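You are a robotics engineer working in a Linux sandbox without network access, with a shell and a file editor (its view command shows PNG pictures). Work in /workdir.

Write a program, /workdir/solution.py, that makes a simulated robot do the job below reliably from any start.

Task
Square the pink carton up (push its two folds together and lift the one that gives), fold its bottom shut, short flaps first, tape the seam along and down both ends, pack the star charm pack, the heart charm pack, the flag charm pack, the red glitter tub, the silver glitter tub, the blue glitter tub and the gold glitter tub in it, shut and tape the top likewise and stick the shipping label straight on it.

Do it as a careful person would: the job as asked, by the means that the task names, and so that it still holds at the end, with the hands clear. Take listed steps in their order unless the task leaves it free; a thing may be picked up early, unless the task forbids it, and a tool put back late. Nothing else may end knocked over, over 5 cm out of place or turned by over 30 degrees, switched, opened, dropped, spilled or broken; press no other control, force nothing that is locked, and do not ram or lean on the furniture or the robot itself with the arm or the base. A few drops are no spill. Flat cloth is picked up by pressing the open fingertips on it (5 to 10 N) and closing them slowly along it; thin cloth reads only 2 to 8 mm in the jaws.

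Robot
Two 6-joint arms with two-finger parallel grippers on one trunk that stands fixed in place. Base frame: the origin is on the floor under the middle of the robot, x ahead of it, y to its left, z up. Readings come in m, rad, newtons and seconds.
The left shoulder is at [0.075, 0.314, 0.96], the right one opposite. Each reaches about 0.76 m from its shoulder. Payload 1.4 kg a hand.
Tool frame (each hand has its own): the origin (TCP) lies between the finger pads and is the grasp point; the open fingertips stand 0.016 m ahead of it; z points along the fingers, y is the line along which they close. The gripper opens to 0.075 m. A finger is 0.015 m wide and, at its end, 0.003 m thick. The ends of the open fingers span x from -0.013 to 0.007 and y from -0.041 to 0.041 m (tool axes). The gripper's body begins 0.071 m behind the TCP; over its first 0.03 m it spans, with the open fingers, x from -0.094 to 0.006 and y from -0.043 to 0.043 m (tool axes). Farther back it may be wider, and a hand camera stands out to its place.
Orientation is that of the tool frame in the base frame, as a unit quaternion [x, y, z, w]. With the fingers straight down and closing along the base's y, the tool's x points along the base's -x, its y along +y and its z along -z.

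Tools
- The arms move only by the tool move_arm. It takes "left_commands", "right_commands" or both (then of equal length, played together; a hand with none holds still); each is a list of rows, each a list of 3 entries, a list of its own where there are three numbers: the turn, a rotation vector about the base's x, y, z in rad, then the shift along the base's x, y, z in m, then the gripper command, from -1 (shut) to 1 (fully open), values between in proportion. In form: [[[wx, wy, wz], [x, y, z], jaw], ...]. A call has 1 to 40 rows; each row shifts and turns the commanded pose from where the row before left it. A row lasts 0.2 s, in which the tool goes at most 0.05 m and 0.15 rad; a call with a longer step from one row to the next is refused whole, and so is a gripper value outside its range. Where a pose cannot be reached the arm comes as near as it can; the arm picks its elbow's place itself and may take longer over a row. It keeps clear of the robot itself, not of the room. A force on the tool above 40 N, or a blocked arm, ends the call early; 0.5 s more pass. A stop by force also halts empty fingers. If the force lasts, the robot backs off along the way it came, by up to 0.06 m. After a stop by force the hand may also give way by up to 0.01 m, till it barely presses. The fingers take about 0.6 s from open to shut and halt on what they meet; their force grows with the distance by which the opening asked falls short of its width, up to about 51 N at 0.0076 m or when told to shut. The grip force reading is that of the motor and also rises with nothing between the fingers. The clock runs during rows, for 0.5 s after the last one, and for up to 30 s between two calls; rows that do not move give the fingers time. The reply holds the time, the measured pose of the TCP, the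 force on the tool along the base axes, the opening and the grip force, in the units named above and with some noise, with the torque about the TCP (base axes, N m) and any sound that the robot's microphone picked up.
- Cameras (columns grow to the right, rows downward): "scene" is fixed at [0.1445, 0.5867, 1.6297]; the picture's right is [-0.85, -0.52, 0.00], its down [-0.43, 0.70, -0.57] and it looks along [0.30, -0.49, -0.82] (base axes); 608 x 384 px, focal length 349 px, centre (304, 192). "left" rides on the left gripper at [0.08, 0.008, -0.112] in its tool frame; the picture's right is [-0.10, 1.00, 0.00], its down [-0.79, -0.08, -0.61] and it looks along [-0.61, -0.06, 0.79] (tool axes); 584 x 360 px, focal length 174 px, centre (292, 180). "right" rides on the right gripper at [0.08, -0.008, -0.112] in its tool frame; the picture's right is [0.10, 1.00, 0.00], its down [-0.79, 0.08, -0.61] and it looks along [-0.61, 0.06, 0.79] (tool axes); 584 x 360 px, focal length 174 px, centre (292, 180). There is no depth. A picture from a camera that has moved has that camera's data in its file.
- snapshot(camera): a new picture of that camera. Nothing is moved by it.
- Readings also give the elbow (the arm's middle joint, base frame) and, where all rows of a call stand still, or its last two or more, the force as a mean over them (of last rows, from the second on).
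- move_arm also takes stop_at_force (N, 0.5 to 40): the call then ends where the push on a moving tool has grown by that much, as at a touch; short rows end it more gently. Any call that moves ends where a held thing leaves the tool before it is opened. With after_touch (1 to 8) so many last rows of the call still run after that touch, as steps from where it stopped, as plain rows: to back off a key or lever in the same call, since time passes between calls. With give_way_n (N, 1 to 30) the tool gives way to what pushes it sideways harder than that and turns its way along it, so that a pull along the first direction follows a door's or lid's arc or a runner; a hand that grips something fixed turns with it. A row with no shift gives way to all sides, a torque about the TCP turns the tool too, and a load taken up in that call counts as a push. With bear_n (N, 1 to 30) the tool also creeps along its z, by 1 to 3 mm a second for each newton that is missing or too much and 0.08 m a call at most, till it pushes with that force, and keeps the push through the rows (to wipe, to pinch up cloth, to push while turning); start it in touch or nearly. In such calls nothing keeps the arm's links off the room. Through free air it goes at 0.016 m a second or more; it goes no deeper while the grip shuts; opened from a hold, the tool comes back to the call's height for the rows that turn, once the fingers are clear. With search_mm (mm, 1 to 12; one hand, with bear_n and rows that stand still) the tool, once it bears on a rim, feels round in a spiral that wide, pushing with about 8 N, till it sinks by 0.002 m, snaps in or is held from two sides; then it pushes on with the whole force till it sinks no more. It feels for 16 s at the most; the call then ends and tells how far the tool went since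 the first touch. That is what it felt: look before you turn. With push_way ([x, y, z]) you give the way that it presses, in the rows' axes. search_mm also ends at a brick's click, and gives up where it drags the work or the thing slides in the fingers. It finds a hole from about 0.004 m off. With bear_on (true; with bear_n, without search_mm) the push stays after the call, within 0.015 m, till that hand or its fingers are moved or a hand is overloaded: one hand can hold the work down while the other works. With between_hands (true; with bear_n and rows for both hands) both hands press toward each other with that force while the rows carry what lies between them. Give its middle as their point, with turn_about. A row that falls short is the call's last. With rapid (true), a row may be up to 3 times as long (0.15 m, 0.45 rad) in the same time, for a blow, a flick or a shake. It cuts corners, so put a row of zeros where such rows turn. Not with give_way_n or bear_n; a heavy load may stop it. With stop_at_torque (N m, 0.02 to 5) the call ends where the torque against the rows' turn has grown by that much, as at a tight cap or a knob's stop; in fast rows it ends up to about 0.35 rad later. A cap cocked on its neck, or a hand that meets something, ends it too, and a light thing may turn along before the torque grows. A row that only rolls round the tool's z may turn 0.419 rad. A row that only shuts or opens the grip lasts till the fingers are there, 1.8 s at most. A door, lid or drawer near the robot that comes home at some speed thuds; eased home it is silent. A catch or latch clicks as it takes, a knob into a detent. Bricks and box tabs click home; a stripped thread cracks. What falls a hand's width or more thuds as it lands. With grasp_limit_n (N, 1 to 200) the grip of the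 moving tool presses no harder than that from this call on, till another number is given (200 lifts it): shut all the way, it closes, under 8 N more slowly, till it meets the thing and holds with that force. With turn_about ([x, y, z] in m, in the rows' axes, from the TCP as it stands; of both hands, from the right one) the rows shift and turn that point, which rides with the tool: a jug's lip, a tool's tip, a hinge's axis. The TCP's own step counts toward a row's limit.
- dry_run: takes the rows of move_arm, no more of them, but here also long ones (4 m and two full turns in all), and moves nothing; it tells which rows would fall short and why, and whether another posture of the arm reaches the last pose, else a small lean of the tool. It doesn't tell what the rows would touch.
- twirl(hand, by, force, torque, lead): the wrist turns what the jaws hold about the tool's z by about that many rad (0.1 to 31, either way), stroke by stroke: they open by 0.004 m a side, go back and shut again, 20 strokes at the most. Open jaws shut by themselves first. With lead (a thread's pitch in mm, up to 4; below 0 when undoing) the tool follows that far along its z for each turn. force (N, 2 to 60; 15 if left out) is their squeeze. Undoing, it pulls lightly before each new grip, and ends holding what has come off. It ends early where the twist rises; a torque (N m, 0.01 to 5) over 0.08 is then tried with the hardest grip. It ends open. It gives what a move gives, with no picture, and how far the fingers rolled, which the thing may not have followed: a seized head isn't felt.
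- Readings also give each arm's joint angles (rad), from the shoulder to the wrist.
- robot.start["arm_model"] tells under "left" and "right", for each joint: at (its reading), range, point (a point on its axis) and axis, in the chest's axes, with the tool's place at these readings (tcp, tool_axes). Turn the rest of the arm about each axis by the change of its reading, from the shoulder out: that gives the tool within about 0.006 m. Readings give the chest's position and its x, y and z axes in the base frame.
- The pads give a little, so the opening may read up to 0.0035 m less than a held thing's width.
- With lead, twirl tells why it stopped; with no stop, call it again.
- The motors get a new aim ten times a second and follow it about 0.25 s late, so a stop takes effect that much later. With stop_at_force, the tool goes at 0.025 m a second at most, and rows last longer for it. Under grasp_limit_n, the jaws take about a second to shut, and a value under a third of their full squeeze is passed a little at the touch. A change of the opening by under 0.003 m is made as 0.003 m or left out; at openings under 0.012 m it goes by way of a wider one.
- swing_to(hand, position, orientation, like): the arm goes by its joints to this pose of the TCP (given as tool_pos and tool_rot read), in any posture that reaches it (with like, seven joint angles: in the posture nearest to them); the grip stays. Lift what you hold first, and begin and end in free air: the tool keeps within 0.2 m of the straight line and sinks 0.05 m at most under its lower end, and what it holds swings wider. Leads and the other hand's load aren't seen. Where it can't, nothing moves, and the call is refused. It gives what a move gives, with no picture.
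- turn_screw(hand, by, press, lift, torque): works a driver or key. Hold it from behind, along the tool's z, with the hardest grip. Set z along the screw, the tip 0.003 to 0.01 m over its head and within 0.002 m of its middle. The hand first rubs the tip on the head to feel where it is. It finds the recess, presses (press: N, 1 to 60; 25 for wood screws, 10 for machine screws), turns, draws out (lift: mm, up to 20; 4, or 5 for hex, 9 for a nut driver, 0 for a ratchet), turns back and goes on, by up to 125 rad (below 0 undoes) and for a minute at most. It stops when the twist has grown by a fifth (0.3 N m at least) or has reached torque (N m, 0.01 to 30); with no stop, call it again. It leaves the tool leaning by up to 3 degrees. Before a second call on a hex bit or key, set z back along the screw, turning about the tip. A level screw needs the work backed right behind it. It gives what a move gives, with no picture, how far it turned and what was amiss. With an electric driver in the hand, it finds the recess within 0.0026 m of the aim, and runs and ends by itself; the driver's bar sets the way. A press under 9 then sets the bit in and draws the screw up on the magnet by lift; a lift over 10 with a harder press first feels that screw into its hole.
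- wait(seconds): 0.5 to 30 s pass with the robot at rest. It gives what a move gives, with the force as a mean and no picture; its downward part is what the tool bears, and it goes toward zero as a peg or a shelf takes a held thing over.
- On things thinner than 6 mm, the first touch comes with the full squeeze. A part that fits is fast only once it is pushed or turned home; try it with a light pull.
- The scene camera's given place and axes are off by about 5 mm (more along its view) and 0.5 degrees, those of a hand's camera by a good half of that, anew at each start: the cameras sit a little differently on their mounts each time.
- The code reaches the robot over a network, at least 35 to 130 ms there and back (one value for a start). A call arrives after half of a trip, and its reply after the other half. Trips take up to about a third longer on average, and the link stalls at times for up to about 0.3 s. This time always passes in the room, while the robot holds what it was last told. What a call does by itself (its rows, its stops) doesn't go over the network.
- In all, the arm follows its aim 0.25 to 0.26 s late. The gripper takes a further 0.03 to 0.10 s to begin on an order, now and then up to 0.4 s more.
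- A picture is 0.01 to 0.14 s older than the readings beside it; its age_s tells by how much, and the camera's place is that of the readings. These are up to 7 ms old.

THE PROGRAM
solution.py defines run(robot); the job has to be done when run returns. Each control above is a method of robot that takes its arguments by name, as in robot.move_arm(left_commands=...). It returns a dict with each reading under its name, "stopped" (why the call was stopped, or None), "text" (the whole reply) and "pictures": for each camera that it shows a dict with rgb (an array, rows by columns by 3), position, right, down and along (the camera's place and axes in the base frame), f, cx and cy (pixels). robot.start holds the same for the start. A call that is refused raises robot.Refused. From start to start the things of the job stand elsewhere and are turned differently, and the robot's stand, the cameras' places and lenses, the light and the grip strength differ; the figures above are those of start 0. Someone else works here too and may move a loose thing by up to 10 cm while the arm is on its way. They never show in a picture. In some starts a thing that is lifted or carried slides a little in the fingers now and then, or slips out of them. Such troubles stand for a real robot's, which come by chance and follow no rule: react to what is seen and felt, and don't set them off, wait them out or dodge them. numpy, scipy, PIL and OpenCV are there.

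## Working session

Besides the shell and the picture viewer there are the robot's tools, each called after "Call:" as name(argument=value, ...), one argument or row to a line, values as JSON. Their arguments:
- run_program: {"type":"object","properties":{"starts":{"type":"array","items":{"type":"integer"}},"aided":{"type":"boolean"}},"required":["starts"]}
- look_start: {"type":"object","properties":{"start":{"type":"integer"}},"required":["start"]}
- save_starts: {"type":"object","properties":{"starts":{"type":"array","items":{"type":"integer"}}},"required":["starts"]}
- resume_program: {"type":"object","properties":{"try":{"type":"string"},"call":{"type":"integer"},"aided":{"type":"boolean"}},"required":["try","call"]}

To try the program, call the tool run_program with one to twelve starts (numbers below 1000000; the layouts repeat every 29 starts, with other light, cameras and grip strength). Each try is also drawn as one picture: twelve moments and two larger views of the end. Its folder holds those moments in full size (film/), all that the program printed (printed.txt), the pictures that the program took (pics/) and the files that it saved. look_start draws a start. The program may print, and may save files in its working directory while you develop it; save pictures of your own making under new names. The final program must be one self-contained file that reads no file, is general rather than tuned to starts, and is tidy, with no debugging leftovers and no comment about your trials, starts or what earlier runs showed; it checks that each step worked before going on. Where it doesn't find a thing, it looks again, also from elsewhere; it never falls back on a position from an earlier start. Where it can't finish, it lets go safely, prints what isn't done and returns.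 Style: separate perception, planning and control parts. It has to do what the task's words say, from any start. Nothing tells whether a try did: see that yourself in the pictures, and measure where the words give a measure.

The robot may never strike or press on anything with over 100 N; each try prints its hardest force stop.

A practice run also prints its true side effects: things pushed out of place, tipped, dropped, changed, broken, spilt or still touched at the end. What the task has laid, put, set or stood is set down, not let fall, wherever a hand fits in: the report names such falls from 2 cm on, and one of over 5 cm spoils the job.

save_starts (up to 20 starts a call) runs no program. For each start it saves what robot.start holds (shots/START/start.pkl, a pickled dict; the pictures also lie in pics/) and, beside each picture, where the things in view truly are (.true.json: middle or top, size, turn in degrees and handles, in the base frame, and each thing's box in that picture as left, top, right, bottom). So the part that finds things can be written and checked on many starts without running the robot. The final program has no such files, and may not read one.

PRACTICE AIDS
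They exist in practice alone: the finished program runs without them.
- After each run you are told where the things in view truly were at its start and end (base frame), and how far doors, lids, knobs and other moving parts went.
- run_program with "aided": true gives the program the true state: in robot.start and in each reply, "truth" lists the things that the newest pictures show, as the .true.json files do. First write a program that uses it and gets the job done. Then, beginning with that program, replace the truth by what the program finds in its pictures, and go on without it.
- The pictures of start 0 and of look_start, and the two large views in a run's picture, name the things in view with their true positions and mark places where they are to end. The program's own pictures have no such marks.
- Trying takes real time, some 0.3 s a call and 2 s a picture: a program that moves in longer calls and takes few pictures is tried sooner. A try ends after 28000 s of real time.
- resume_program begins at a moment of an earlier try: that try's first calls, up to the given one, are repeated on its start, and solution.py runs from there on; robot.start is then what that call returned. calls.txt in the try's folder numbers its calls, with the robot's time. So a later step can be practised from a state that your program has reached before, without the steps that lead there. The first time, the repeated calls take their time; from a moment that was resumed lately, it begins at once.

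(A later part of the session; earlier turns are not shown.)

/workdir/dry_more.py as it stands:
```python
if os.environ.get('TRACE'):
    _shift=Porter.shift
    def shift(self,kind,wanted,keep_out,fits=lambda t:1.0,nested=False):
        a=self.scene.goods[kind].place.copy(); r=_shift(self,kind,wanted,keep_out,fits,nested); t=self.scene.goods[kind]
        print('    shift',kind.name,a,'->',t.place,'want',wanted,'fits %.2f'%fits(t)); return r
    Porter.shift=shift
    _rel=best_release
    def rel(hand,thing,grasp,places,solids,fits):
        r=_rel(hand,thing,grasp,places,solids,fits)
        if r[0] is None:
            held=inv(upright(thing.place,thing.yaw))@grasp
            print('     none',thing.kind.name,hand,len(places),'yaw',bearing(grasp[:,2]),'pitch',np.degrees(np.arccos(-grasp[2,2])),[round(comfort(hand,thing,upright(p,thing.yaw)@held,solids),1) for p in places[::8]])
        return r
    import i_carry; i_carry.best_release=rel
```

```bash
cd /workdir && cat prog/l_tape.py
```

```text
from k_turn import *

# ---------------------------------------------------------------------------------------------------------------------
# Control: taping
# ---------------------------------------------------------------------------------------------------------------------


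class Taper(Worker):
    """Tapes the seam of the end that is up: the right hand rolls the gun, the left one holds the carton.

    The tape is heard to rip as it unrolls, and to snap where a strip ends. `whole` is set once one is laid in a piece.
    """

    FORCE, FIRM, EASED = 5.5, 7.5, 4.8

    def __init__(self, rig, eyes, gunner, folder, turner):
        super().__init__(rig, eyes)
        self.gunner, self.folder, self.turner = gunner, folder, turner
        self.seam, self.stops, self.whole = None, 0, False

    def tool(self, station, out=0.0):
        return self.seam.gun(station, out) @ self.gunner.held

    def gun(self):
        return self.rig.pose("right") @ inv(self.gunner.held)

    def go_on(self, motion):
        """Repeats a motion that is stopped, a few times in all, as the tape ties the gun to the carton till it is cut."""
        while True:
            try:
                return motion()
            except Trouble:
                self.stops += 1
                if self.stops > 3 or not self.gunner.holds():
                    raise

    def glide(self, station, out):
        self.go_on(lambda: self.rig.track({"right": self.tool(station, out)}, speed=0.05))

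    def press(self, station, force, out=0.0):
        self.go_on(lambda: self.rig.move({"right": (self.tool(station, out), -force * self.seam.normal(station))}, speed=0.05))

    def roll(self, stations, force=FORCE, gain=0.0):
        """Leads the roller through stations with an even force. It can be steered only where it rolls along the top."""
        for station in stations:
            self.press(station, force)
            self.seam.feel(station, self.gun())
            self.rig.hands["right"].aim = self.tool(station)
            self.rig.correct("right", gain=gain)

    def prepare(self):
        """Takes the gun to the far end of the carton, and shuts the flaps."""
        scene, gunner = self.scene, self.gunner
        if not scene.on_bench() or not Seam(scene.carton).within_reach():
            self.turner.swivel(SLANT - 2)
        self.go({"left": vantage("left", scene.carton, scene.solids())})
        gunner.take_for_taping(scene.working_room())
        ready = Seam(scene.carton).gun(Seam.READY)
        self.go({"right": erecting(scene, gunner.berth, ready, gunner.held)})
        self.go({"right": ready @ gunner.held})
        gunner.gauge()
        self.eyes.carton(scene.carton, ["left"], lean=2)
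        self.folder.hold_shut()
        self.seam, self.stops = Seam(scene.carton), 0

    def start(self):
        """Presses the tape's end on the far wall and rolls up it, harder each time till the tape has taken."""
        rig = self.rig
        rig.track({"right": [self.tool(Seam.READY), self.tool(Seam.START, 0.015)]}, speed=0.1)
        rig.move({"left": -14 * Z})
        for force in (self.FORCE, 7, 8.5):
            self.glide(Seam.START, 0.006)
            self.roll([Seam.START] * 2, force)
            self.roll(Seam.RISE[:1], force)
            rig.heard = ""
            self.roll(Seam.RISE[1:], force)
            if "rip" in rig.heard and "snap" not in rig.heard:
                return
            self.glide(Seam.RISE[-1], 0.012)
        raise Trouble("the tape doesn't take")

    def mount_edge(self):
        """Rolls over the far edge. The tape's pull may lift that edge till the roller hooks on it; it is then led higher."""
        for station in Seam.CREST:
            self.press(station, (self.FORCE + self.FIRM) / 2)
        for out in (0.002, 0.008, 0.014, 0.02):
            self.press(Seam.ONSET[0], self.FIRM)
            if self.seam.behind(Seam.ONSET[0], self.gun()) < 0.021:
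                return
            self.press(Seam.HOP, 0.25 * self.FORCE, out)
        raise Trouble("the roller doesn't get onto the top")

    def steady(self):
        """Takes the left fingers off the flaps, which the tape now holds, and bears down beside the tape's way."""
        rig, carton = self.rig, self.scene.carton
        rig.relax("left")
        first, *rest = crossing(carton)
        rig.move({"left": [first, SHUT, *rest]}, speed=0.12)
        rig.correct("left")
        rig.move({"left": [steadying(carton, 0.002), (steadying(carton), -18 * Z)]}, speed=0.05)
        rig.correct("left", gain=0.5)

    def round_edge(self):
        """Draws the roller clear of the near edge, off which the soft wrist would snap, and presses it on just below."""
        def below(margin):
            return self.seam.miss(Seam.UNDER, self.gun())[2] < margin

        self.press(Seam.BRINK, 0.25 * self.FORCE)
        for out in (0.01, 0.016, 0.022):
            self.glide(Seam.BEYOND, out)
            self.glide(Seam.UNDER, out)
            if below(0.007):
                self.glide(Seam.UNDER, 0.004)
                self.roll([Seam.UNDER], self.EASED)
                if below(0.009):
                    return
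            self.rig.relax("right")
        raise Trouble("the roller doesn't get round the edge")

    def lift_off(self, station):
        self.rig.relax()
        self.rig.move({"right": self.tool(station, 0.02)}, speed=0.06)
        above = shifted(self.tool(station, 0.03), 0.09 * Z)
        self.rig.move({"left": steadying(self.scene.carton, 0.05), "right": [above, shifted(above, vec(0, -0.13, 0.02))]}, speed=0.15)

    def lay_strip(self):
        self.prepare()
        rig = self.rig
        self.start()
        self.mount_edge()
        self.roll(Seam.ONSET, self.FIRM, gain=0.5)
        expect(self.seam.behind(Seam.ONSET[-1], self.gun()) < 0.025, "the roller is stuck")
        self.go_on(self.steady)
        self.roll(Seam.RUN[:-1], self.FIRM, gain=0.5)
        self.roll(Seam.RUN[-1:], gain=0.5)
        self.round_edge()
        self.roll(Seam.FALL[:1], self.EASED)
        torn, rig.heard = "snap" in rig.heard, ""
        for last in Seam.FALL[1:] + Seam.CUT:
            self.roll([last], self.EASED)
            if "snap" in rig.heard:
                break
        try:
            self.lift_off(last)
        finally:
            self.whole = "snap" in rig.heard and not torn
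        expect(self.whole, "the tape tore on the way" if torn else "the tape was not cut")

    def tape(self):
        if not self.whole:
            self.lay_strip()
            self.gunner.put(self.gunner.berth)
        self.rig.travel({"right": past_far_end(self.scene.carton, self.scene.solids())}, self.scene.solids())
        far = self.eyes.view("right")
        carton = self.eyes.carton(self.scene.carton, lean=2)
        self.whole = False
        sights = [(far, fit_carton([far], carton, 0, 1)[0]), *((view, carton) for view in (far, *self.eyes.latest))]
        expect(min(tape_cover(sights)) > 0.55, "the tape doesn't lie along the seam and down both walls")
```

```bash
cd /workdir && cat prog/i_carry.py
```

```text
from h_eyes import *

# ---------------------------------------------------------------------------------------------------------------------
# Control: taking things up and setting them down
# ---------------------------------------------------------------------------------------------------------------------


class Worker:
    """What all the skills share: the arms, the cameras and what is known of the table."""

    def __init__(self, rig, eyes):
        self.rig, self.eyes = rig, eyes

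    @property
    def scene(self):
        return self.eyes.scene

    def go(self, goals, jaw=None):
        self.rig.travel(goals, self.scene.solids(), jaw)
        self.rig.correct(*goals)

    def descend(self, hand, T):
        """Lowers a hand to a pose, or till it is felt to bear on something; returns how far above the pose it has stayed."""
        rig = self.rig
        rig.track({hand: blend(T, hover(T), 0.35)}, speed=0.15)
        free = rig.support(hand)
        rig.move({hand: shifted(T, 0.005 * Z)}, speed=0.06)
        if rig.support(hand) > free + 12:
            return rig.pose(hand)[2, 3] - T[2, 3]
        rig.correct(hand)
        rig.move({hand: T}, speed=0.04)
        return 0.0

    def settle(self, hand, poses):
        """Lowers a hand through poses, but no farther once its load, which may have slid in the fingers, bears on something."""
        for T in poses:
            self.rig.move({hand: T}, speed=0.05)
            if self.rig.support(hand) > 8:
                return self.rig.pose(hand)
            self.rig.correct(hand)
        return None

    def grip(self, hand, jaw, low, high, what):
        self.rig.move({hand: jaw}, hold=3)
        expect(low < self.rig.opening(hand) < high, f"the {hand} hand missed {what}")

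    def let_go(self, hand, jaw, away):
        self.rig.hands[hand].carry()
        self.rig.relax(hand)
        self.rig.move({hand: jaw}, hold=2)
        self.rig.move({hand: away}, speed=0.15)

    def back_off(self, keep):
        """Draws both hands back from their work; fingers that grip something open first, but for those that are to keep it."""
        rig = self.rig
        rig.slacken()
        for hand in HANDS:
            if hand not in keep and rig.grips(hand):
                rig.move({hand: jaw_for(rig.opening(hand) + 0.02)}, hold=2)
        top = TABLE + 0.1 if self.scene is None else self.scene.carton.solid().corners()[:, 2].max() + 0.04
        for hands in (HANDS, HANDS[:1], HANDS[1:]):
            with suppress(Trouble):
                rig.move({hand: retreat(hand, rig.aim(hand), top) for hand in hands}, speed=0.08)
                if hands == HANDS:
                    return


class Porter(Worker):
    """Carries the goods about. `burden` is the hand, the thing as it stood and the grasp, while one is held."""

    burden = None

    def take(self, hand, kind, choose):
        """Lifts a thing in the grasp that choose(thing) gives; returns the thing as it stood, and the grasp.

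        One that isn't made out in the hand's shadow is taken where a second look from farther off confirms it.
        """
        confirmed = None
        for _ in range(4):
            thing = self.scene.goods[kind]
            T, value = choose(thing)
            expect(value > BRUSHING, f"the {kind.name} can't be reached")
            self.go({hand: hover(T)}, jaw_for(opening_for(thing)))
            seen = self.eyes.thing(hand, thing) or confirmed
            if seen is None:
                self.eyes.goods([kind])
                expect(kind in self.scene.goods, f"the {kind.name} is no longer on the table")
                confirmed = self.scene.goods[kind] if np.linalg.norm(self.scene.goods[kind].place - thing.place) < 0.012 else None
                continue
            self.scene.goods[kind] = seen
            if np.linalg.norm(seen.place - thing.place) < 0.015 and abs(seen.yaw - thing.yaw) < 12:
                break
        else:
            raise Trouble(f"the {kind.name} is not where it was seen")
        T = upright(seen.place, seen.yaw) @ inv(upright(thing.place, thing.yaw)) @ T
        if self.descend(hand, T) > 0.006:
            self.scene.clutter += fingertips(T, opening_for(seen))
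            raise Trouble(f"something is in the way of the fingers at the {kind.name}")
        del self.scene.goods[kind]
        for width in seen.widths():
            self.rig.move({hand: jaw_for(width - 0.0055)}, hold=3)
            if self.rig.grips(hand):
                break
        expect(self.rig.grips(hand) and self.rig.opening(hand) < 0.058, f"the {hand} hand missed the {kind.name}")
        seen = replace(seen, fallen=seen.fallen or self.rig.opening(hand) > width + 0.006)
        self.rig.hands[hand].carry([(0, 0, 0.002, 1.3 * kind.half)], 0.3)
        self.burden = hand, seen, T
        self.rig.move({hand: blend(T, hover(T), 0.7)}, speed=0.15)
        return seen, T

    def unload(self):
        """Makes sure that the thing is still in the fingers as these are about to let it go."""
        hand, thing, _ = self.burden
        expect(self.rig.grips(hand), f"the {thing.kind.name} has slipped out")
        self.rig.hands[hand].carry()
        self.burden = None

    def set_down(self, hand, thing, T):
        self.go({hand: blend(T, hover(T), 0.7)})
        expect(self.descend(hand, T) < 0.02, f"something is in the way of the {thing.kind.name}")
        self.unload()
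        self.scene.goods[thing.kind] = thing
        self.let_go(hand, jaw_for(opening_for(thing)), hover(T))
        seen = self.eyes.thing(hand, thing)
        if seen is None:
            self.eyes.goods([thing.kind])
        else:
            self.scene.goods[thing.kind] = seen

    def take_stock(self):
        """The hands that still hold a thing. One that has slipped out over the open carton has dropped into it."""
        if self.burden and not self.rig.grips(self.burden[0]):
            (hand, thing, _), carton = self.burden, self.scene.carton
            self.rig.hands[hand].carry()
            self.burden = None
            if carton.floored and (abs(apply(inv(carton.frame()), self.rig.pose(hand)[:3, 3])[:2]) < vec(LONG, SHORT) / 2).all():
                self.scene.packed += (thing.kind,)
        return [self.burden[0]] if self.burden else []

    def reach_for(self, kind, keep_out, nested):
        """The hand that can take a thing, once any other goods that hinder it are out of the way; else None."""
        scene, thing = self.scene, self.scene.goods[kind]
        for without in ([kind], GOODS)[:2 - nested]:
            options = {hand: best_grasp(hand, thing, scene.solids("table", *without)) for hand in HANDS}
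            hand = "left" if options["left"][1] > 0.35 else max(HANDS, key=lambda name: options[name][1])
            if options[hand][1] > (BRUSHING if without is GOODS else 0):
                break
        else:
            return None
        if without is GOODS:
            needed = swept(hand, [options[hand][0]], opening_for(thing))
            for other in list(scene.goods.values()):
                if other.kind != kind and clearance(footprint(other), needed) < 0:
                    self.shift(other.kind, other.place, keep_out + needed, nested=True)
        return hand if best_grasp(hand, thing, scene.solids("table", kind))[1] > BRUSHING else None

    def shift(self, kind, wanted, keep_out, fits=lambda thing: 1.0, nested=False):
        """Sets a thing down on the table as near as can be to the place wanted; tells whether any place fitted."""
        scene, hand = self.scene, self.reach_for(kind, keep_out, nested)
        thing, solids = scene.goods[kind], scene.solids("table", kind)
        places = free_places(thing, scene, wanted, keep_out)
        if hand is None or best_release(hand, thing, best_grasp(hand, thing, solids)[0], places, solids, fits)[0] is None:
            return False
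        self.go({OTHER[hand]: REST[OTHER[hand]]})
        thing, T = self.take(hand, kind, lambda thing: best_grasp(hand, thing, scene.solids("table", kind)))
        there, release = best_release(hand, thing, T, places, solids, fits)
        self.set_down(hand, *((thing, T) if there is None else (there, release)))
        return True

    def put_by(self, kind, keep_out):
        """Sets a thing down behind the handover, where it is easily got at later."""
        return self.shift(kind, self.scene.handover() + [0.13, 0.05], keep_out, partial(access, scene=self.scene))

    def clear(self, keep_out, *but):
        """Moves the goods out of the given solids, the leftmost first, as far as that can be done."""
        for _ in range(2 * len(GOODS)):
            inside = [thing for thing in self.scene.goods.values() if thing.kind not in but and clearance(footprint(thing), keep_out) < 0]
            if not any(self.put_by(thing.kind, keep_out) for thing in sorted(inside, key=lambda thing: -thing.place[1])):
                break

    def hand_over(self, kind, keep_out, fits):
        """Clears the handover and sets a thing down there, in two goes if one grasp won't do."""
        spot = self.scene.handover()
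        self.clear(keep_out + [Solid(upright(spot, 0), (-0.1, -0.08, 0), (0.065, 0.07, 0.1))], kind)
        if not self.shift(kind, spot, keep_out, fits) and self.shift(kind, spot, keep_out):
            self.shift(kind, spot, keep_out, fits)

    def make_room(self, keep_out):
        """Moves the goods out of the way, and also those that the standing carton would cut off."""
        scene = self.scene
        for kind, thing in list(scene.goods.items()):
            if all(best_grasp(hand, thing, STAND + scene.clutter)[1] < BRUSHING for hand in HANDS):
                scene.decoys += (scene.goods.pop(kind),)
        if scene.missing():
            self.eyes.goods(scene.missing())
        self.clear(keep_out)
        for kind in GOODS:
            thing = scene.goods[kind]
            if (access(thing, scene) < 0.26 or clearance(footprint(thing), keep_out) < 0) and not self.put_by(kind, keep_out):
                self.hand_over(kind, keep_out, partial(access, scene=scene))
        expect(min(clearance(footprint(thing), keep_out) for thing in scene.goods.values()) > -0.015, "the goods stay in the way")


class Gunner(Worker):
    """Handles the tape gun with the right hand.

    `held` is the tool's pose in the gun's frame; `berth` is where the gun is kept between its uses.
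    """

    held = berth = None

    @staticmethod
    def lies_at(G, place, distance, angle):
        return np.less(gap(G, place), (distance, np.radians(angle))).all()

    def take(self, grip):
        scene = self.scene
        width = Gun.WIDTH if abs(grip[1, 1]) > 0.5 else Gun.THICKNESS
        for _ in range(4):
            before = scene.gun
            self.go({"right": hover(before @ grip)}, jaw_for(width + 0.037))
            self.eyes.gun(before)
            if self.lies_at(scene.gun, before, 0.015, 15):
                break
        else:
            raise Trouble("the tape gun is not where it was seen")
        seen = scene.gun
        if gap(self.rig.aim("right"), hover(seen @ grip))[0] > 0.03:
            self.go({"right": hover(seen @ grip)}, jaw_for(width + 0.037))
        expect(self.descend("right", seen @ grip) < 0.009, "something is in the way of the fingers at the tape gun")
        self.grip("right", SHUT, width - 0.006, width + 0.005, "the tape gun")
        self.hold(grip @ frame((inv(seen @ grip) @ self.rig.pose("right"))[:3, 3] * [1, 0, 1]))
        scene.gun, scene.home = None, seen if self.berth is None else scene.home
        if self.berth is None or not self.lies_at(seen, self.berth, 0.03, 20):
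            self.berth = seen
        self.rig.move({"right": shifted(seen @ grip, 0.04 * Z)}, speed=0.1)

    def hold(self, held, share=1.0):
        self.held = held
        self.rig.hands["right"].carry(Gun.spheres(inv(held)), share * Gun.WEIGHT, *apply(inv(held), [Gun.BALANCE, Gun.ROLLER]))

    def take_for_taping(self, keep_out):
        """Takes the gun up the other way round, after turning it on the table if it doesn't lie handily for that."""
        if gun_merit(self.scene.gun, TAPING, self.scene) < 0.3:
            berth = gun_berth(self.scene, keep_out, taping=True)
            expect(berth is not None, "there is no room to turn the tape gun")
            self.carry_to(berth)
        self.take(gun_grip(TAPING))

    def holds(self):
        return self.rig.opening("right") > Gun.WIDTH - 0.006

    def take_stock(self):
        """The hands that still hold the gun."""
        if self.held is not None and not self.holds():
            self.rig.hands["right"].carry()
            self.held = None
        return [] if self.held is None else ["right"]

    def gauge(self):
        """Sees with the hand's own camera just how the gun sits in the fingers."""
        expect(self.holds(), "the tape gun has slipped out")
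        view = self.eyes.view("right")
        T = view.pose @ inv(self.rig.hands["right"].bias.mount)
        G = gun_in_hand(view, T @ inv(self.held))
        expect(G is not None, "the tape gun has turned in the fingers")
        self.hold(inv(G) @ T)

    def lower(self, G):
        """Lets the table take over the gun's weight; returns the hand's pose."""
        T = G @ self.held
        above = first_in_reach("right", shifted(T, 0.04 * Z), shifted(backed(T, 0.02), 0.015 * Z))
        self.go({"right": above})
        if (early := self.settle("right", [blend(T, above, 0.55), shifted(T, 0.011 * Z)])) is not None:
            T = early
        self.hold(self.held, 0.4)
        self.rig.move({"right": T}, speed=0.03, hold=1)
        self.hold(self.held, 0.0)
        self.rig.relax("right")
        self.rig.move({"right": T})
        self.held, self.scene.gun, self.berth = None, G, G
        return T

    def put(self, G):
        T = self.lower(G)
        self.let_go("right", jaw_for(0.06), first_in_reach("right", hover(T), shifted(backed(T, 0.045), 0.02 * Z), backed(T, 0.05)))
        self.eyes.gun(G)

    def carry_to(self, goal):
        """Lays the gun in a pose, changing the grip on the way if need be."""
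        for _ in range(6):
            if best_way(self.scene.gun, self.scene)[1] < BRUSHING:
                self.swing()
                continue
            G = stopover(goal, self.scene)
            expect(G is not None, "there is no room to turn the tape gun")
            self.take(gun_grip(best_way(G, self.scene)[0]))
            self.put(G)
            if G is goal:
                return
        raise Trouble("the tape gun can't be brought to its place")

    def put_back(self):
        for _ in range(3):
            if self.lies_at(self.scene.gun, self.scene.home, 0.02, 12):
                return
            self.carry_to(self.scene.home)
        raise Trouble("the tape gun is not back in its place")

    def lay_aside(self, keep_out):
        """Lays the gun out of the way; if it can be done, so that it is ready for taping."""
        berth = gun_berth(self.scene, keep_out, taping=True)
        berth = gun_berth(self.scene, keep_out, taping=False) if berth is None else berth
        expect(berth is not None, "there is no room for the tape gun")
        self.carry_to(berth)

    def make_room(self, keep_out, slack=0.0):
        if clearance(Gun.spheres(self.scene.gun), keep_out) < -slack:
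            self.lay_aside(keep_out)

    def swing(self):
        """Draws the handle of a gun that can't be taken as it lies round toward the robot."""
        arc, value = swinging(self.scene)
        expect(value > BRUSHING, "the tape gun can't be got at")
        self.go({"right": hover(arc[0])}, SHUT)
        self.descend("right", arc[0])
        for T in arc[1:]:
            self.rig.track({"right": T}, speed=0.08)
        self.let_go("right", SHUT, [blend(*arc[-2:], 0.6), hover(blend(*arc[-2:], 0.6))])
        self.scene.gun = self.eyes.lost_gun()

    def tip(self, plan):
        self.take(plan.grip)
        self.lower(plan.rest @ plan.lean)
        self.let_go("right", jaw_for(Tipping.OPENING), plan.release(plan.rest)[1:])
        self.scene.gun = self.eyes.lost_gun()

    def retrieve(self, keep_out):
        """If the gun has fallen, finds it, gets it to lie right and lays it out of the way."""
        scene = self.scene
        if scene.gun is not None and Gun.attitude(scene.gun) == 0:
            return
        scene.gun = self.eyes.lost_gun()
        for _ in range(8):
            if Gun.attitude(scene.gun) == 0:
                return self.lay_aside(keep_out)
            plan = Tipping(scene)
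            if plan.rest is None:
                self.swing()
            else:
                self.tip(plan)
        raise Trouble("the tape gun doesn't come to lie right")
```

```bash
cd /workdir && cat prog/e_routes.py prog/g_rig.py prog/z_job.py; grep -n "def erecting" -A28 prog/f_poses.py
```

```text
from d_finders import *

# ---------------------------------------------------------------------------------------------------------------------
# Planning: ways through free air
# ---------------------------------------------------------------------------------------------------------------------

TABLE_TOP = Solid(frame(), (0.1, -1.5, 0.0), (1.5, 1.5, TABLE))
STAND = [Solid(frame(), (-0.5, -0.5, 0.0), (0.165, 0.5, 0.89)), Solid(frame(), (-0.3, -0.37, 0.0), (0.04, 0.37, 1.04))]
FURNITURE = [TABLE_TOP, *STAND]
ROW_SHIFT, ROW_TURN = 0.041, 0.123


def clearance(own, solids, other=None):
    """The least room between spheres and the solids or another set of spheres."""
    least = min((solid.distance(own[:, :3]) - own[:, 3]).min() for solid in solids)
    if other is not None:
        apart = np.linalg.norm(own[:, None, :3] - other[:, :3], axis=2) - own[:, 3:] - other[:, 3]
        least = min(least, apart.min())
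    return least


def low_paths(arm, start, goal, balance, s):
    """Joint paths on which a load's centre of mass goes along a straight line, and then along ever higher arcs."""
    a, b = arm.solve(start)[0], arm.solve(goal)[0]
    line = np.outer(1 - s, apply(start, balance)) + np.outer(s, apply(goal, balance))
    poses = [shifted(T, p - apply(T, balance)) for T, p in zip(map(arm.pose, a + np.outer(s, b - a)), line)]
    for rise in np.arange(0, 0.17, 0.02):
        path, rooms = zip(*(arm.solve(shifted(T, rise * share * Z)) for T, share in zip(poses, arch(s))))
        if min(rooms) > min(0.15, rooms[0] - 0.02, rooms[-1] - 0.02):
            yield np.array(path)


def raised_paths(arm, start, goal, s):
    """Joint paths that are straight, and then have the arm raised ever more."""
    a, b = arm.solve(start)[0], arm.solve(goal)[0]
    for rise, delay in [(0, 0)] + list(itertools.product((0.07, 0.14, 0.22, 0.32, 0.45, 0.6), (0, 0.2))):
        along = np.clip((s - delay) / (1 - 2 * delay), 0, 1)
        path = a + np.outer(along * along * (3 - 2 * along) if delay else along, b - a)
        path[:, 1] -= rise * arch(s)
        yield path


def arch(s):
    return np.sin(np.pi * s).clip(0) ** 0.7


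def route(hand, start, goal, solids, opening, load=(), balance=None, other=None, margin=0.03):
    """Poses that lead from start to goal, no higher than the obstacles ask for; `balance` is the centre of a heavy load."""
    def free(q):
        return min(clearance(balls(hand, q, opening, load), solids, other), arm.outreach(q) - 0.02)

    arm, s = ARMS[hand], np.linspace(0, 1, 33)
    first, last = (min(margin, free(arm.solve(T)[0]) - 0.002) for T in (start, goal))
    wanted = np.minimum(np.interp(s, [0.05, 0.2], [first, margin]), np.interp(s, [0.8, 0.95], [margin, last]))
    missing, way = np.inf, None
    for path in itertools.chain([] if balance is None else low_paths(arm, start, goal, balance, s), raised_paths(arm, start, goal, s)):
        short = max(room - free(q) for room, q in zip(wanted, path))
        if short < missing - 0.002:
            missing, way = short, path
        if missing <= 0:
            break
    poses = [arm.pose(q) for q in way]
    length = np.cumsum([0] + [max(shift / ROW_SHIFT, turn / ROW_TURN) for shift, turn in map(gap, poses, poses[1:])])
    marks = np.linspace(0, length[-1], int(np.ceil(length[-1])) + 1)[1:-1]
    return [arm.pose(vec(*(np.interp(mark, length, joint) for joint in way.T))) for mark in marks] + [goal]
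from f_poses import *
from scipy.spatial.transform import Rotation

# ---------------------------------------------------------------------------------------------------------------------
# Control: the two soft arms, moved by true poses and by the forces they are to exert
# ---------------------------------------------------------------------------------------------------------------------

NO_PUSH = np.zeros(3)
OPEN, SHUT = 1.0, -1.0


class Trouble(Exception):
    """A step did not work."""


def expect(condition, complaint):
    if not condition:
        raise Trouble(complaint)


def read_pose(reply, hand):
    return frame(reply[hand + "_tool_pos"], Rotation.from_quat(reply[hand + "_tool_rot"]).as_matrix())


def jaw_for(opening):
    return float(np.clip(opening / 0.0375 - 1, -1, 1))


class Hand:
    """What one hand is told to do: its true pose (aim), its jaw and its push; `sent` is the pose the robot holds."""

    def __init__(self, arm, bias, read, opening):
        self.arm, self.bias, self.trim = arm, bias, np.zeros(6)
        self.aim, self.sent, self.jaw, self.push = bias.true(read), read, jaw_for(opening), NO_PUSH
        self.lapsed, self.adrift = None, True
        self.carry()

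    def carry(self, load=(), weight=0.0, balance=TIP, point=TIP):
        """Declares the spheres round a load, its weight, its centre of mass and the point that pushes."""
        self.load, self.weight, self.balance, self.point = load, weight, balance, point

    def effort(self, T, push):
        """The joint torques that bear the load and exert the push."""
        if not self.weight and not push.any():
            return np.zeros(6)
        q = self.arm.solve(T)[0]
        return self.arm.torques(q, self.point, push) + self.arm.torques(q, self.balance, self.weight * Z)

    def command(self, T, push):
        """The pose to send so that the soft, offset joints come to T under that effort."""
        return self.bias.read(T, self.trim + self.effort(T, push) * (1 / Arm.STIFFNESS + Arm.FLEX))

    def steps(self, rows):
        """The rows of move_arm that lead through the given absolute rows."""
        steps, self.lapsed = [], None
        for sent, self.jaw, self.aim, self.push in rows:
            distance, angle = gap(self.sent, sent)
            sent = blend(self.sent, sent, 1 / max(1, distance / 0.0499, angle / 0.1499))
            steps.append([rotvec(sent[:3, :3] @ self.sent[:3, :3].T).tolist(),
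                          (sent[:3, 3] - self.sent[:3, 3]).tolist(), float(self.jaw)])
            self.sent = sent
        return steps

    def states(self, legs):
        """The (pose, jaw, push) after each leg; a leg is a pose, a jaw value, a push or a tuple of these."""
        states = [(self.aim, self.jaw, self.push)]
        for leg in legs if isinstance(legs, list) else [legs]:
            parts = {np.ndim(part): part for part in (leg if isinstance(leg, tuple) else [leg])}
            pose, jaw, push = states[-1]
            states.append((parts.get(2, pose), parts.get(0, jaw), parts.get(1, NO_PUSH if 2 in parts else push)))
        return states


class Rig:
    """Moves the arms and takes pictures."""

    def __init__(self, robot, biases):
        self.robot, self.now, self.heard = robot, robot.start, ""
        self.hands = {name: Hand(ARMS[name], biases[name], read_pose(self.now, name), self.opening(name)) for name in HANDS}

    def pose(self, name):
        hand = self.hands[name]
        return hand.bias.true(read_pose(self.now, name), -Arm.FLEX * hand.effort(hand.aim, hand.push))

    def aim(self, name):
        return self.hands[name].aim

    def lag(self, name):
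        return self.pose(name)[:3, 3] - self.aim(name)[:3, 3]

    def opening(self, name):
        return self.now[name + "_width"]

    def grips(self, name):
        """Tells whether something keeps the fingers wider than they are told to be."""
        return jaw_for(self.opening(name) - 0.001) > self.hands[name].jaw

    def support(self, name):
        """The force with which a hand is pushed up."""
        return self.now[name + "_contact_force"][2]

    def spheres(self, name, loaded=True):
        return spheres_at(name, self.aim(name), self.opening(name), self.hands[name].load if loaded else ())

    def set_biases(self, biases):
        for name, hand in self.hands.items():
            hand.aim, hand.bias = biases[name].true(hand.bias.read(hand.aim)), biases[name]
            hand.arm.base = hand.bias.arm.base + hand.bias.shift

    def rows(self, plans, speed, turn):
        """Rows (sent pose, jaw, aim, push) for plans with equally many legs, which the hands run in step."""
        rows = {name: [] for name in plans}
        sent = {name: self.hands[name].sent for name in plans}
        for index in range(1, len(next(iter(plans.values())))):
            count, extra = 1, {}
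            for name, states in plans.items():
                hand, (A, _, a), (B, _, b) = self.hands[name], states[index - 1], states[index]
                extra[name] = inv(hand.command(A, a)) @ sent[name]
                fine = [sent[name]] + [hand.command(blend(A, B, s), a + s * (b - a)) for s in (1 / 3, 2 / 3, 1)]
                distance, angle = 3 * np.max(list(map(gap, fine, fine[1:])), 0)
                strain = abs(hand.bias.strain(fine[-1]) - hand.bias.strain(fine[0])).max()
                count = max(count, distance / 0.046, angle / 0.138, strain / 0.028, *(vec(*gap(A, B)) / vec(speed, turn) / 0.2))
            count = int(np.ceil(count - 1e-6))
            for name, states in plans.items():
                (A, _, a), (B, jaw, b) = states[index - 1], states[index]
                for s in np.arange(1, count + 1) / count:
                    T, push = blend(A, B, s), a + s * (b - a)
                    sent[name] = self.hands[name].command(T, push) @ blend(extra[name], np.eye(4), s)
                    rows[name].append((sent[name], jaw, T, push))
        return rows

    def move(self, legs, speed=0.23, turn=0.69, hold=0):
        """Runs the legs given for each hand, then `hold` rows at rest; raises Trouble if the robot ends them early."""
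        plans = {name: self.hands[name].states(legs[name]) for name in legs}
        if len({len(states) for states in plans.values()}) == 1:
            rows = self.rows(plans, speed, turn)
        else:
            rows = {name: self.rows({name: states}, speed, turn)[name] for name, states in plans.items()}
        count = max(map(len, rows.values())) + hold
        self.play({name: own + own[-1:] * (count - len(own)) for name, own in rows.items()}, count)

    def play(self, rows, count):
        first = 0
        while first < count:
            for name, hand in self.hands.items():
                if name not in rows and hand.lapsed is not None:
                    rows[name] = [hand.lapsed] * count
            commands = {name + "_commands": self.hands[name].steps(rows[name][first:first + 40]) for name in rows}
            self.now = self.robot.move_arm(**commands)
            self.heard += " " + str(self.now.get("heard", ""))
            why = self.now["stopped"] or next((key for key in self.now if "out of reach" in key), "")
            if not why:
                first += 40
                continue
            harmless = "left the tool" in why and not any(len(hand.load) for hand in self.hands.values())
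            for name, hand in self.hands.items():
                if name not in rows:
                    hand.lapsed = (hand.sent, hand.jaw, hand.aim, hand.push)
                elif not harmless:
                    hand.aim, hand.push, hand.trim = self.pose(name), NO_PUSH, np.zeros(6)
                hand.sent, hand.adrift = read_pose(self.now, name), True
            if not harmless:
                raise Trouble("the arm was stopped: " + why)
            row = re.search(r"row (\d+)", why)
            first = min(first + (int(row[1]) - 1 if row else 39), count - 1)

    def correct(self, *names, gain=0.8):
        """Leans the next commands against what the joints lag behind, up to a bounded effort."""
        for name in names:
            hand = self.hands[name]
            lag = hand.arm.solve(hand.aim)[0] - hand.arm.solve(self.pose(name))[0]
            hand.trim = np.clip(hand.trim + gain * lag, -Arm.EFFORT / Arm.STIFFNESS, Arm.EFFORT / Arm.STIFFNESS)

    def relax(self, *names):
        for name in names or HANDS:
            self.hands[name].trim = np.zeros(6)

    def slacken(self):
        """Gives up every push and aim: the hands are to stay where they are."""
        for name, hand in self.hands.items():
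            hand.aim, hand.push, hand.trim, hand.lapsed = self.pose(name), NO_PUSH, np.zeros(6), None

    def track(self, legs, **pace):
        """Moves and then corrects the lag, so that a path of such moves is held under load."""
        self.move(legs, **pace)
        self.correct(*legs)

    def touch_down(self, names, depth):
        """Lowers hands in small steps, each till it is felt to bear on something; tells whether all do within a depth."""
        free = {name: self.support(name) for name in names}
        for _ in range(round(depth / 0.002)):
            self.move({name: shifted(self.aim(name), -0.002 * Z) for name in free})
            free = {name: force for name, force in free.items() if self.support(name) < force + 6}
            if not free:
                return True
        return False

    def anchor(self, name):
        """In free air, makes the pose that the robot holds known again after a stop."""
        hand = self.hands[name]
        if hand.adrift:
            sent = hand.command(hand.aim, NO_PUSH)
            try:
                self.now = self.robot.swing_to(hand=name, position=sent[:3, 3].tolist(),
                                               orientation=Rotation.from_matrix(sent[:3, :3]).as_quat().tolist())
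            except self.robot.Refused:
                return
            hand.sent, hand.lapsed, hand.adrift = sent, None, bool(self.now["stopped"])

    def travel(self, goals, solids, jaw=None):
        """Takes one or both hands to poses in free air, round the solids and each other."""
        self.relax(*goals)
        legs = {}
        for name, goal in goals.items():
            hand, other, goal = self.hands[name], OTHER[name], drawn_in(name, goal)
            expect(room(name, goal) > 0, f"the {name} hand can't reach where it has to go")
            opening = self.opening(name) if jaw is None else (jaw + 1) * 0.0375
            obstacle = self.spheres(other) if other not in goals else None
            legs[name] = route(name, hand.aim, goal, solids, opening, hand.load, hand.balance if hand.weight > 1 else None, obstacle)
            if jaw is not None:
                legs[name][0] = (legs[name][0], jaw)
        self.move(legs, hold=1)
        for name in goals:
            self.anchor(name)

    def snapshot(self, camera):
        return self.robot.snapshot(camera=camera)["pictures"][camera]
from n_label import *

# ---------------------------------------------------------------------------------------------------------------------
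# The job
# ---------------------------------------------------------------------------------------------------------------------


class Job:
    ATTEMPTS = 4

    def __init__(self, robot):
        optics = Optics(robot.start["pictures"], {hand: read_pose(robot.start, hand) for hand in HANDS})
        self.rig = Rig(robot, optics.biases)
        self.eyes = Eyes(self.rig, optics)
        self.porter, self.gunner, self.folder, self.turner, self.labeller = (
            skill(self.rig, self.eyes) for skill in (Porter, Gunner, Folder, Turner, Labeller))
        self.taper = Taper(self.rig, self.eyes, self.gunner, self.folder, self.turner)
        self.packer = Packer(self.rig, self.eyes, self.porter)
        self.troubles = Trouble, robot.Refused, ValueError, LookupError

    def steps(self):
        return [("find the things", self.eyes.survey),
                ("lay the gun aside", self.gun_aside),
                ("make room", self.make_room),
                ("square the carton up", self.with_room(self.folder.square)),
                ("stand it bottom up", self.with_room(self.folder.stand)),
                ("fold the bottom's short flaps", self.folder.fold_short_flaps),
                ("start the bottom's first long flap", self.with_room(self.folder.start_long_flap)),
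                ("fold the bottom's long flaps", self.folder.fold_long_flaps),
                ("tape the bottom", self.taper.tape),
                ("lay the carton on its side", self.with_room(self.turner.lay_down)),
                ("stand it upright", self.with_room(self.folder.stand)),
                ("open its top wide", self.packer.flare),
                *((f"pack {count} of the goods", partial(self.packer.pack, count)) for count in range(1, len(GOODS) + 1)),
                ("fold the top's short flaps", self.folder.fold_short_flaps),
                ("start the top's first long flap", self.folder.start_long_flap),
                ("fold the top's long flaps", self.folder.fold_long_flaps),
                ("tape the top", self.taper.tape),
                ("put the gun back", self.gunner.put_back),
                ("stick the label on", self.labeller.stick),
                ("smooth the label down", self.labeller.smooth)]

    def keep_out(self):
        scene = self.eyes.scene
        if scene.carton.lean < 80:
            return scene.working_room()
        flat = squaring_place(scene)
        return scene.working_room() + Folds(flat).room() + ([flat.solid()] if apart(flat, scene.carton) else [])

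    def with_room(self, step):
        """A step that moves the carton about, done once whatever has got into its way is cleared off."""
        def cleared():
            self.gunner.make_room(self.keep_out(), slack=0.015)
            self.porter.clear(self.keep_out())
            step()

        return cleared

    def gun_aside(self):
        self.gunner.make_room(self.keep_out())

    def make_room(self):
        self.porter.make_room(self.keep_out())

    def let_go(self):
        """Draws the hands back from their work and puts down what they hold; returns the hands that are free."""
        porter, gunner = self.porter, self.gunner
        porter.back_off(porter.take_stock() + gunner.take_stock() + self.labeller.take_stock())
        if porter.burden:
            porter.set_down(*porter.burden)
        if gunner.held is not None:
            gunner.put(gunner.berth)
        return [hand for hand in HANDS if hand not in self.labeller.take_stock()]

    def recover(self):
        """After a step has gone wrong, frees the hands and sees how things stand."""
        hands = self.let_go()
        if self.eyes.scene is not None:
            self.eyes.carton_anew(hands)
            self.gunner.retrieve(self.keep_out())

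    def persist(self, words, step):
        for attempt in range(1, self.ATTEMPTS + 1):
            try:
                if attempt > 1:
                    self.recover()
                return step()
            except self.troubles as trouble:
                if attempt == self.ATTEMPTS:
                    raise
                print(f"Trying again to {words}: {trouble}.")

    def withdraw(self, unfinished):
        for _ in range(self.ATTEMPTS):
            try:
                if unfinished:
                    self.let_go()
                return self.rig.travel(REST, UNSURVEYED if self.eyes.scene is None else self.eyes.scene.solids())
            except self.troubles as trouble:
                print(f"While withdrawing: {trouble}.")

    def run(self):
        steps = self.steps()
        while steps:
            try:
                self.persist(*steps[0])
            except self.troubles as trouble:
                print(f"Giving up: {trouble}. Not done: {'; '.join(words for words, _ in steps)}.")
                break
            steps.pop(0)
        self.withdraw(unfinished=bool(steps))


def run(robot):
    Job(robot).run()
307:def erecting(scene, lying, upright_gun, held):
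308-    """The hand's pose, low over the free table near where the gun lies, in which it has turned the gun upright."""
309-    base, (here, there) = ARMS["right"].base, (apply(G, Gun.BALANCE) for G in (lying, upright_gun))
310-    options = []
311-    for share, height in itertools.product((0.15, 0.3, 0.0, 0.45), (0.045, 0.08)):
312-        place = here + share * (there - here)
313-        G = frame(R=rot(Z, bearing(place - base) - bearing(there - base))) @ upright_gun
314-        options.append(shifted(G, vec(*(place - apply(G, Gun.BALANCE))[:2], TABLE + height - apply(G, Gun.HULL)[:, 2].min())) @ held)
315-    return max(options, key=lambda T: min(room("right", T) / 8, clearance(spheres_at("right", T, 0, Gun.spheres(inv(held))), scene.solids()), 0.025))
316-
317-
318-def swinging(scene):
319-    """The arc on which the right hand's shut fingertips best swing the gun's handle round toward the robot, and its merit."""
320-    def behind(point):
321-        def pose(pitch):
322-            return fingertip((*point[:2], TABLE + 0.011), pointing(bearing(point - ARMS["right"].base), pitch))
323-
324-        return pose(least_pitch("right", lambda pitch: hover(pose(pitch)), 26, 0.15))
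325-
326-    G, solids, options = scene.gun, scene.solids("table", "gun"), []
327-    hub, nearer = apply(G, Gun.HUB), -np.sign(wrap(bearing(G[:, 0]) + 30))
328-    wedged = min(clearance(Gun.spheres(G)[:3], solids), 0)
329-    for (sense, worth), along, angle in itertools.product(((nearer, 1), (-nearer, 0.3)), (-0.12, -0.09), (64, 48, 32)):
330-        turned = [frame(hub, rot(Z, sense * part)) @ frame(-hub) @ G for part in range(-16, angle + 1, 16)]
331-        arc = [behind(apply(H, (along, Gun.GRIP[1], 0))) for H in turned]
332-        value = min(merit("right", arc + [hover(arc[0])], solids, 0), *(clearance(Gun.spheres(H)[3:], solids) / 0.012 + 0.4 for H in turned[2:]))
333-        shoving = wedged - min(clearance(Gun.spheres(H)[:3], solids) for H in turned[2:])
334-        options.append((arc, min(value, value * worth * angle / 64 * np.interp(shoving, [0, 0.025], [1, 0.05]))))
335-    return max(options, key=lambda option: option[1])
```

```bash
cd /workdir && cat t85.py; cat dry.py | head -150
```

```text
from dry import *
def show(P,held):
    for i,T in enumerate(P):
        g=T@inv(held)
        if i%3==0 or i==len(P)-1: print(i+1,'com',apply(g,Gun.BALANCE),'roller',apply(g,Gun.ROLLER),'low',(apply(g,Gun.HULL)[:,2].min()-TABLE).round(3),'room',round(room('right',T),2))
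for n in map(int,sys.argv[1:]):
  for fl in (False,True):
    sc=world(n); 
    sc.carton=Carton(sc.bench(),SLANT-2,floored=fl).folded(near=80,far=80,left=60,right=60); sc.goods={}
    G=gun_berth(sc,sc.working_room(),True); sc.gun=None
    held=gun_grip(TAPING); load=Gun.spheres(inv(held)); bal=apply(inv(held),Gun.BALANCE)
    R=Seam(sc.carton).gun(Seam.READY)
    A=shifted(G@held,0.04*Z); B=R@held; S=erecting(sc,G,R,held)
    print(n,fl,'front',round(sc.front,3),'berth',apply(G,Gun.BALANCE))
    t=time.time(); P=route('right',A,S,sc.solids(),0.023,load,bal); Q=route('right',S,B,sc.solids(),0.023,load,bal); print(time.time()-t)
    if not fl: show(P,held)
    show(Q,held)
    E=shifted(Seam(sc.carton).gun(Seam.CUT[2],0.03)@held,vec(0,-0.13,0.11))
    if not fl: print('back'); show(route('right',E,A,sc.solids(),0.023,load,bal),held)
"""kinematic dry run with oracle eyes: python3 dry.py [-f FIRST_STEP] [-l LAST] START.."""
import sys,os,pickle,time,traceback
sys.path.insert(0,'/workdir/prog')
from z_job import *
import z_job,h_eyes
np.set_printoptions(precision=3,suppress=True,linewidth=220)
W=pickle.load(open('/workdir/worlds.pkl','rb'))
MODS=[m for m in list(sys.modules.values()) if '/prog/' in (getattr(m,'__file__',None) or '')]
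def soft(ok,why):
    if not ok and ('reach' in why or 'room' in why or 'in the way' in why or 'got at' in why or 'brought' in why): raise Trouble(why)
for m in MODS:
    m.expect=soft; m.search_carton=lambda v,g,*a:g; m.flap_angle=lambda v,c,s,e:c.angle(s); m.gun_near=lambda v,g:g; m.tape_cover=lambda v:(1,1); m.fit_carton=lambda v,g,*a:(g,Fit(0,0,1,99))
FAULT=float(os.environ.get('FAULT',0))
class Fake:
    class Refused(Exception): pass
    def __init__(s,n):
        s.start=pickle.load(open(f'/workdir/shots/{n%29}/start.pkl','rb')); s.now={k:v for k,v in s.start.items() if k!='pictures'}
        s.T={h:read_pose(s.now,h) for h in HANDS}; s.worst={}; s.job=None; s.moving=[]
    def note(s,key,v,more=''):
        if v<s.worst.get(key,(9,))[0]:
            f=[f for f in traceback.extract_stack() if ('/prog/' in f.filename or f.name=='survey') and f.name not in('move','play','track','travel','go','anchor')][-1]; s.worst[key]=(v,f'{f.name}:{f.lineno}{more and chr(47)+more}')
    def put(s):
        B={}
        for h in HANDS:
            q,r=Arm(h).solve(s.T[h]); s.note('room '+h[0],r)
            s.now[h+'_tool_pos']=s.T[h][:3,3].tolist(); s.now[h+'_tool_rot']=Rotation.from_matrix(s.T[h][:3,:3]).as_quat().tolist()
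            H=s.job.rig.hands[h]; B[h]=spheres_at(h,H.bias.true(s.T[h],-H.effort(H.aim,NO_PUSH)/Arm.STIFFNESS),s.now[h+'_width'],H.load)
            sc=s.job.eyes.scene
            if sc:
                s.note('clutter',clearance(B[h],sc.clutter+STAND),f'{h[0]}{np.argmin([clearance(b[None],sc.clutter+STAND) for b in B[h]])}' if clearance(B[h],sc.clutter+STAND)<0.01 else '')
                others=sc.solids('table','carton')[len(STAND)+len(sc.clutter):]
                if others: s.note('things',clearance(B[h][[0,1,2,3,4,5,6,7,-1]],others))
            if sc and any(f.name=='travel' for f in traceback.extract_stack()) and h in s.moving:
                P=[]
                for part in sc.carton.parts()[:8]:
                    F=frame(part[0],np.column_stack([unit(part[k]-part[0]) for k in (4,2,1)])); p=apply(inv(F),part); P.append(Solid(F,p.min(0),p.max(0)))
                s.note('carton',clearance(B[h],P),f'{h[0]}{np.argmin([clearance(b[None],P) for b in B[h]])}' if clearance(B[h],P)<0.01 else '')
        big=lambda b:b[b[:,3]>0.015]
        s.note('arms',clearance(big(B['left']),STAND[:0]+[Solid(frame(),(9,9,9),(10,10,10))],big(B['right'])))
    def move_arm(s,**k):
        n=max(map(len,k.values())); s.moving=[key[:-9] for key in k]
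        for i in range(n):
            for key,rows in k.items():
                h=key[:-9]; w,d,j=rows[i]; assert len(rows)==n and np.linalg.norm(d)<=0.05 and np.linalg.norm(w)<=0.15,(w,d)
                s.T[h]=frame(s.T[h][:3,3]+d,matrix(w)@s.T[h][:3,:3]); s.now[h+'_width']=(j+1)*0.0375 if not(len(s.job.rig.hands[h].load) and FAULT) else max(0.023,(j+1)*0.0375+0.004)
            s.put()
        s.now['time']+=0.2*n+0.6; s.now['stopped']=None; s.now['heard']='rip'
        if FAULT and s.job.eyes.scene and np.random.rand()<FAULT:
            s.now['stopped']='force'; print('   fault at',[f.name for f in traceback.extract_stack() if '/prog/' in f.filename][1:5])
        return dict(s.now)
    def swing_to(s,hand,position,orientation): s.T[hand]=frame(position,Rotation.from_quat(orientation).as_matrix()); s.put(); return dict(s.now)
    def wait(s,seconds): s.now['time']+=seconds; return dict(s.now)
def world(n):
    w=world0(n); K={k.name:k for k in GOODS}; w.goods={K[k.name]:replace(t,kind=K[k.name]) for k,t in w.goods.items()}; return w
def world0(n):
    w=W[n]
    if isinstance(w,Scene):
        w=copy.deepcopy(w); w.home=w.gun; return w
    c,G,goods,front,side,S,label=w; return Scene(c,{g.kind:g for g in goods},G,G,label,front,side,S+feeder(label))
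def oracle(job,n):
    e=job.eyes
    def survey():
        job.rig.travel(REST,UNSURVEYED,OPEN); o4=np.radians(float(os.environ.get('OFF4',0))); job.rig.set_biases({h:e.optics.bias(h,np.r_[Optics.OFFSETS+[0,0,0,o4,0,0],np.zeros(9)]) for h in HANDS}); e.scene=world(n); return e.scene
    z_job.Seam.feel=lambda *a:0; z_job.Seam.miss=lambda *a:0*Z
    e.survey=survey; e.follow_goods=lambda:False; e.view=lambda *c:None; job.gunner.gauge=lambda:None; e.thing=lambda h,t:t; e.goods=lambda k:None; e.label_on=lambda c:None; e.label_on_feeder=lambda:False; h_eyes.find_thing=lambda v,k,*a,**kw:(e.scene.label,1)
    if hasattr(sys.modules['__main__'],'more'): more(job)
exec(open('/workdir/dry_more.py').read()) if os.path.exists('/workdir/dry_more.py') else None
if __name__=='__main__':
  a=sys.argv[1:]; first=last=None; every='-v' in a; a=[x for x in a if x!='-v']
  CK=None
  if '-c' in a: k=a.index('-c'); CK=a[k+1]; del a[k:k+2]
  if '-l' in a: k=a.index('-l'); last=a[k+1]; del a[k:k+2]
  if '-f' in a: k=a.index('-f'); first=a[k+1]; del a[k:k+2]
  for n in (map(int,a) if a else W):
    for h in HANDS: ARMS[h].base=Arm(h).base
    r=Fake(n); job=r.job=Job(r); oracle(job,n); t0=time.time(); out=[]; on=not first
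    done=[]
    if CK:
        c=pickle.load(open(CK,'rb')); job.rig.hands=c['hands']; job.eyes.scene=c['scene']; done=c['done']
        for h in HANDS: job.rig.hands[h].arm=ARMS[h]
        job.rig.set_biases({h:job.rig.hands[h].bias for h in HANDS})
        for name,d in c['own'].items(): (job if name=='job' else getattr(job,name)).__dict__.update(d)
        for h in HANDS: r.T[h]=job.rig.hands[h].sent
        for h in HANDS: r.now[h+'_tool_pos']=r.T[h][:3,3].tolist(); r.now[h+'_tool_rot']=Rotation.from_matrix(r.T[h][:3,:3]).as_quat().tolist()
    for words,step in job.steps():
        if words in done: continue
        r.worst={}; on=on or first in words
        try: job.persist(words,step) if FAULT else step()
        except Trouble as e: out.append(f'   TROUBLE {words}: {e} {[f"{f.name}:{f.lineno}" for f in traceback.extract_tb(e.__traceback__)][1:4]}'); break
        lim={'room l':0.1,'room r':0.1,'clutter':0.004,'things':0.0,'arms':0.012,'carton':0.008}
        bad=[f'{k} {v:.3f}@{w}' for k,(v,w) in r.worst.items() if v<lim[k] or every]
        if bad and on: out.append(f'   {words}: '+', '.join(bad))
        if last and last in words: break
    print(n,''.join(k.name[0] for k in job.eyes.scene.packed),f"t={r.now['time']:.0f} cpu={time.time()-t0:.0f}",*out,sep='\n' if out else ' ')
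```

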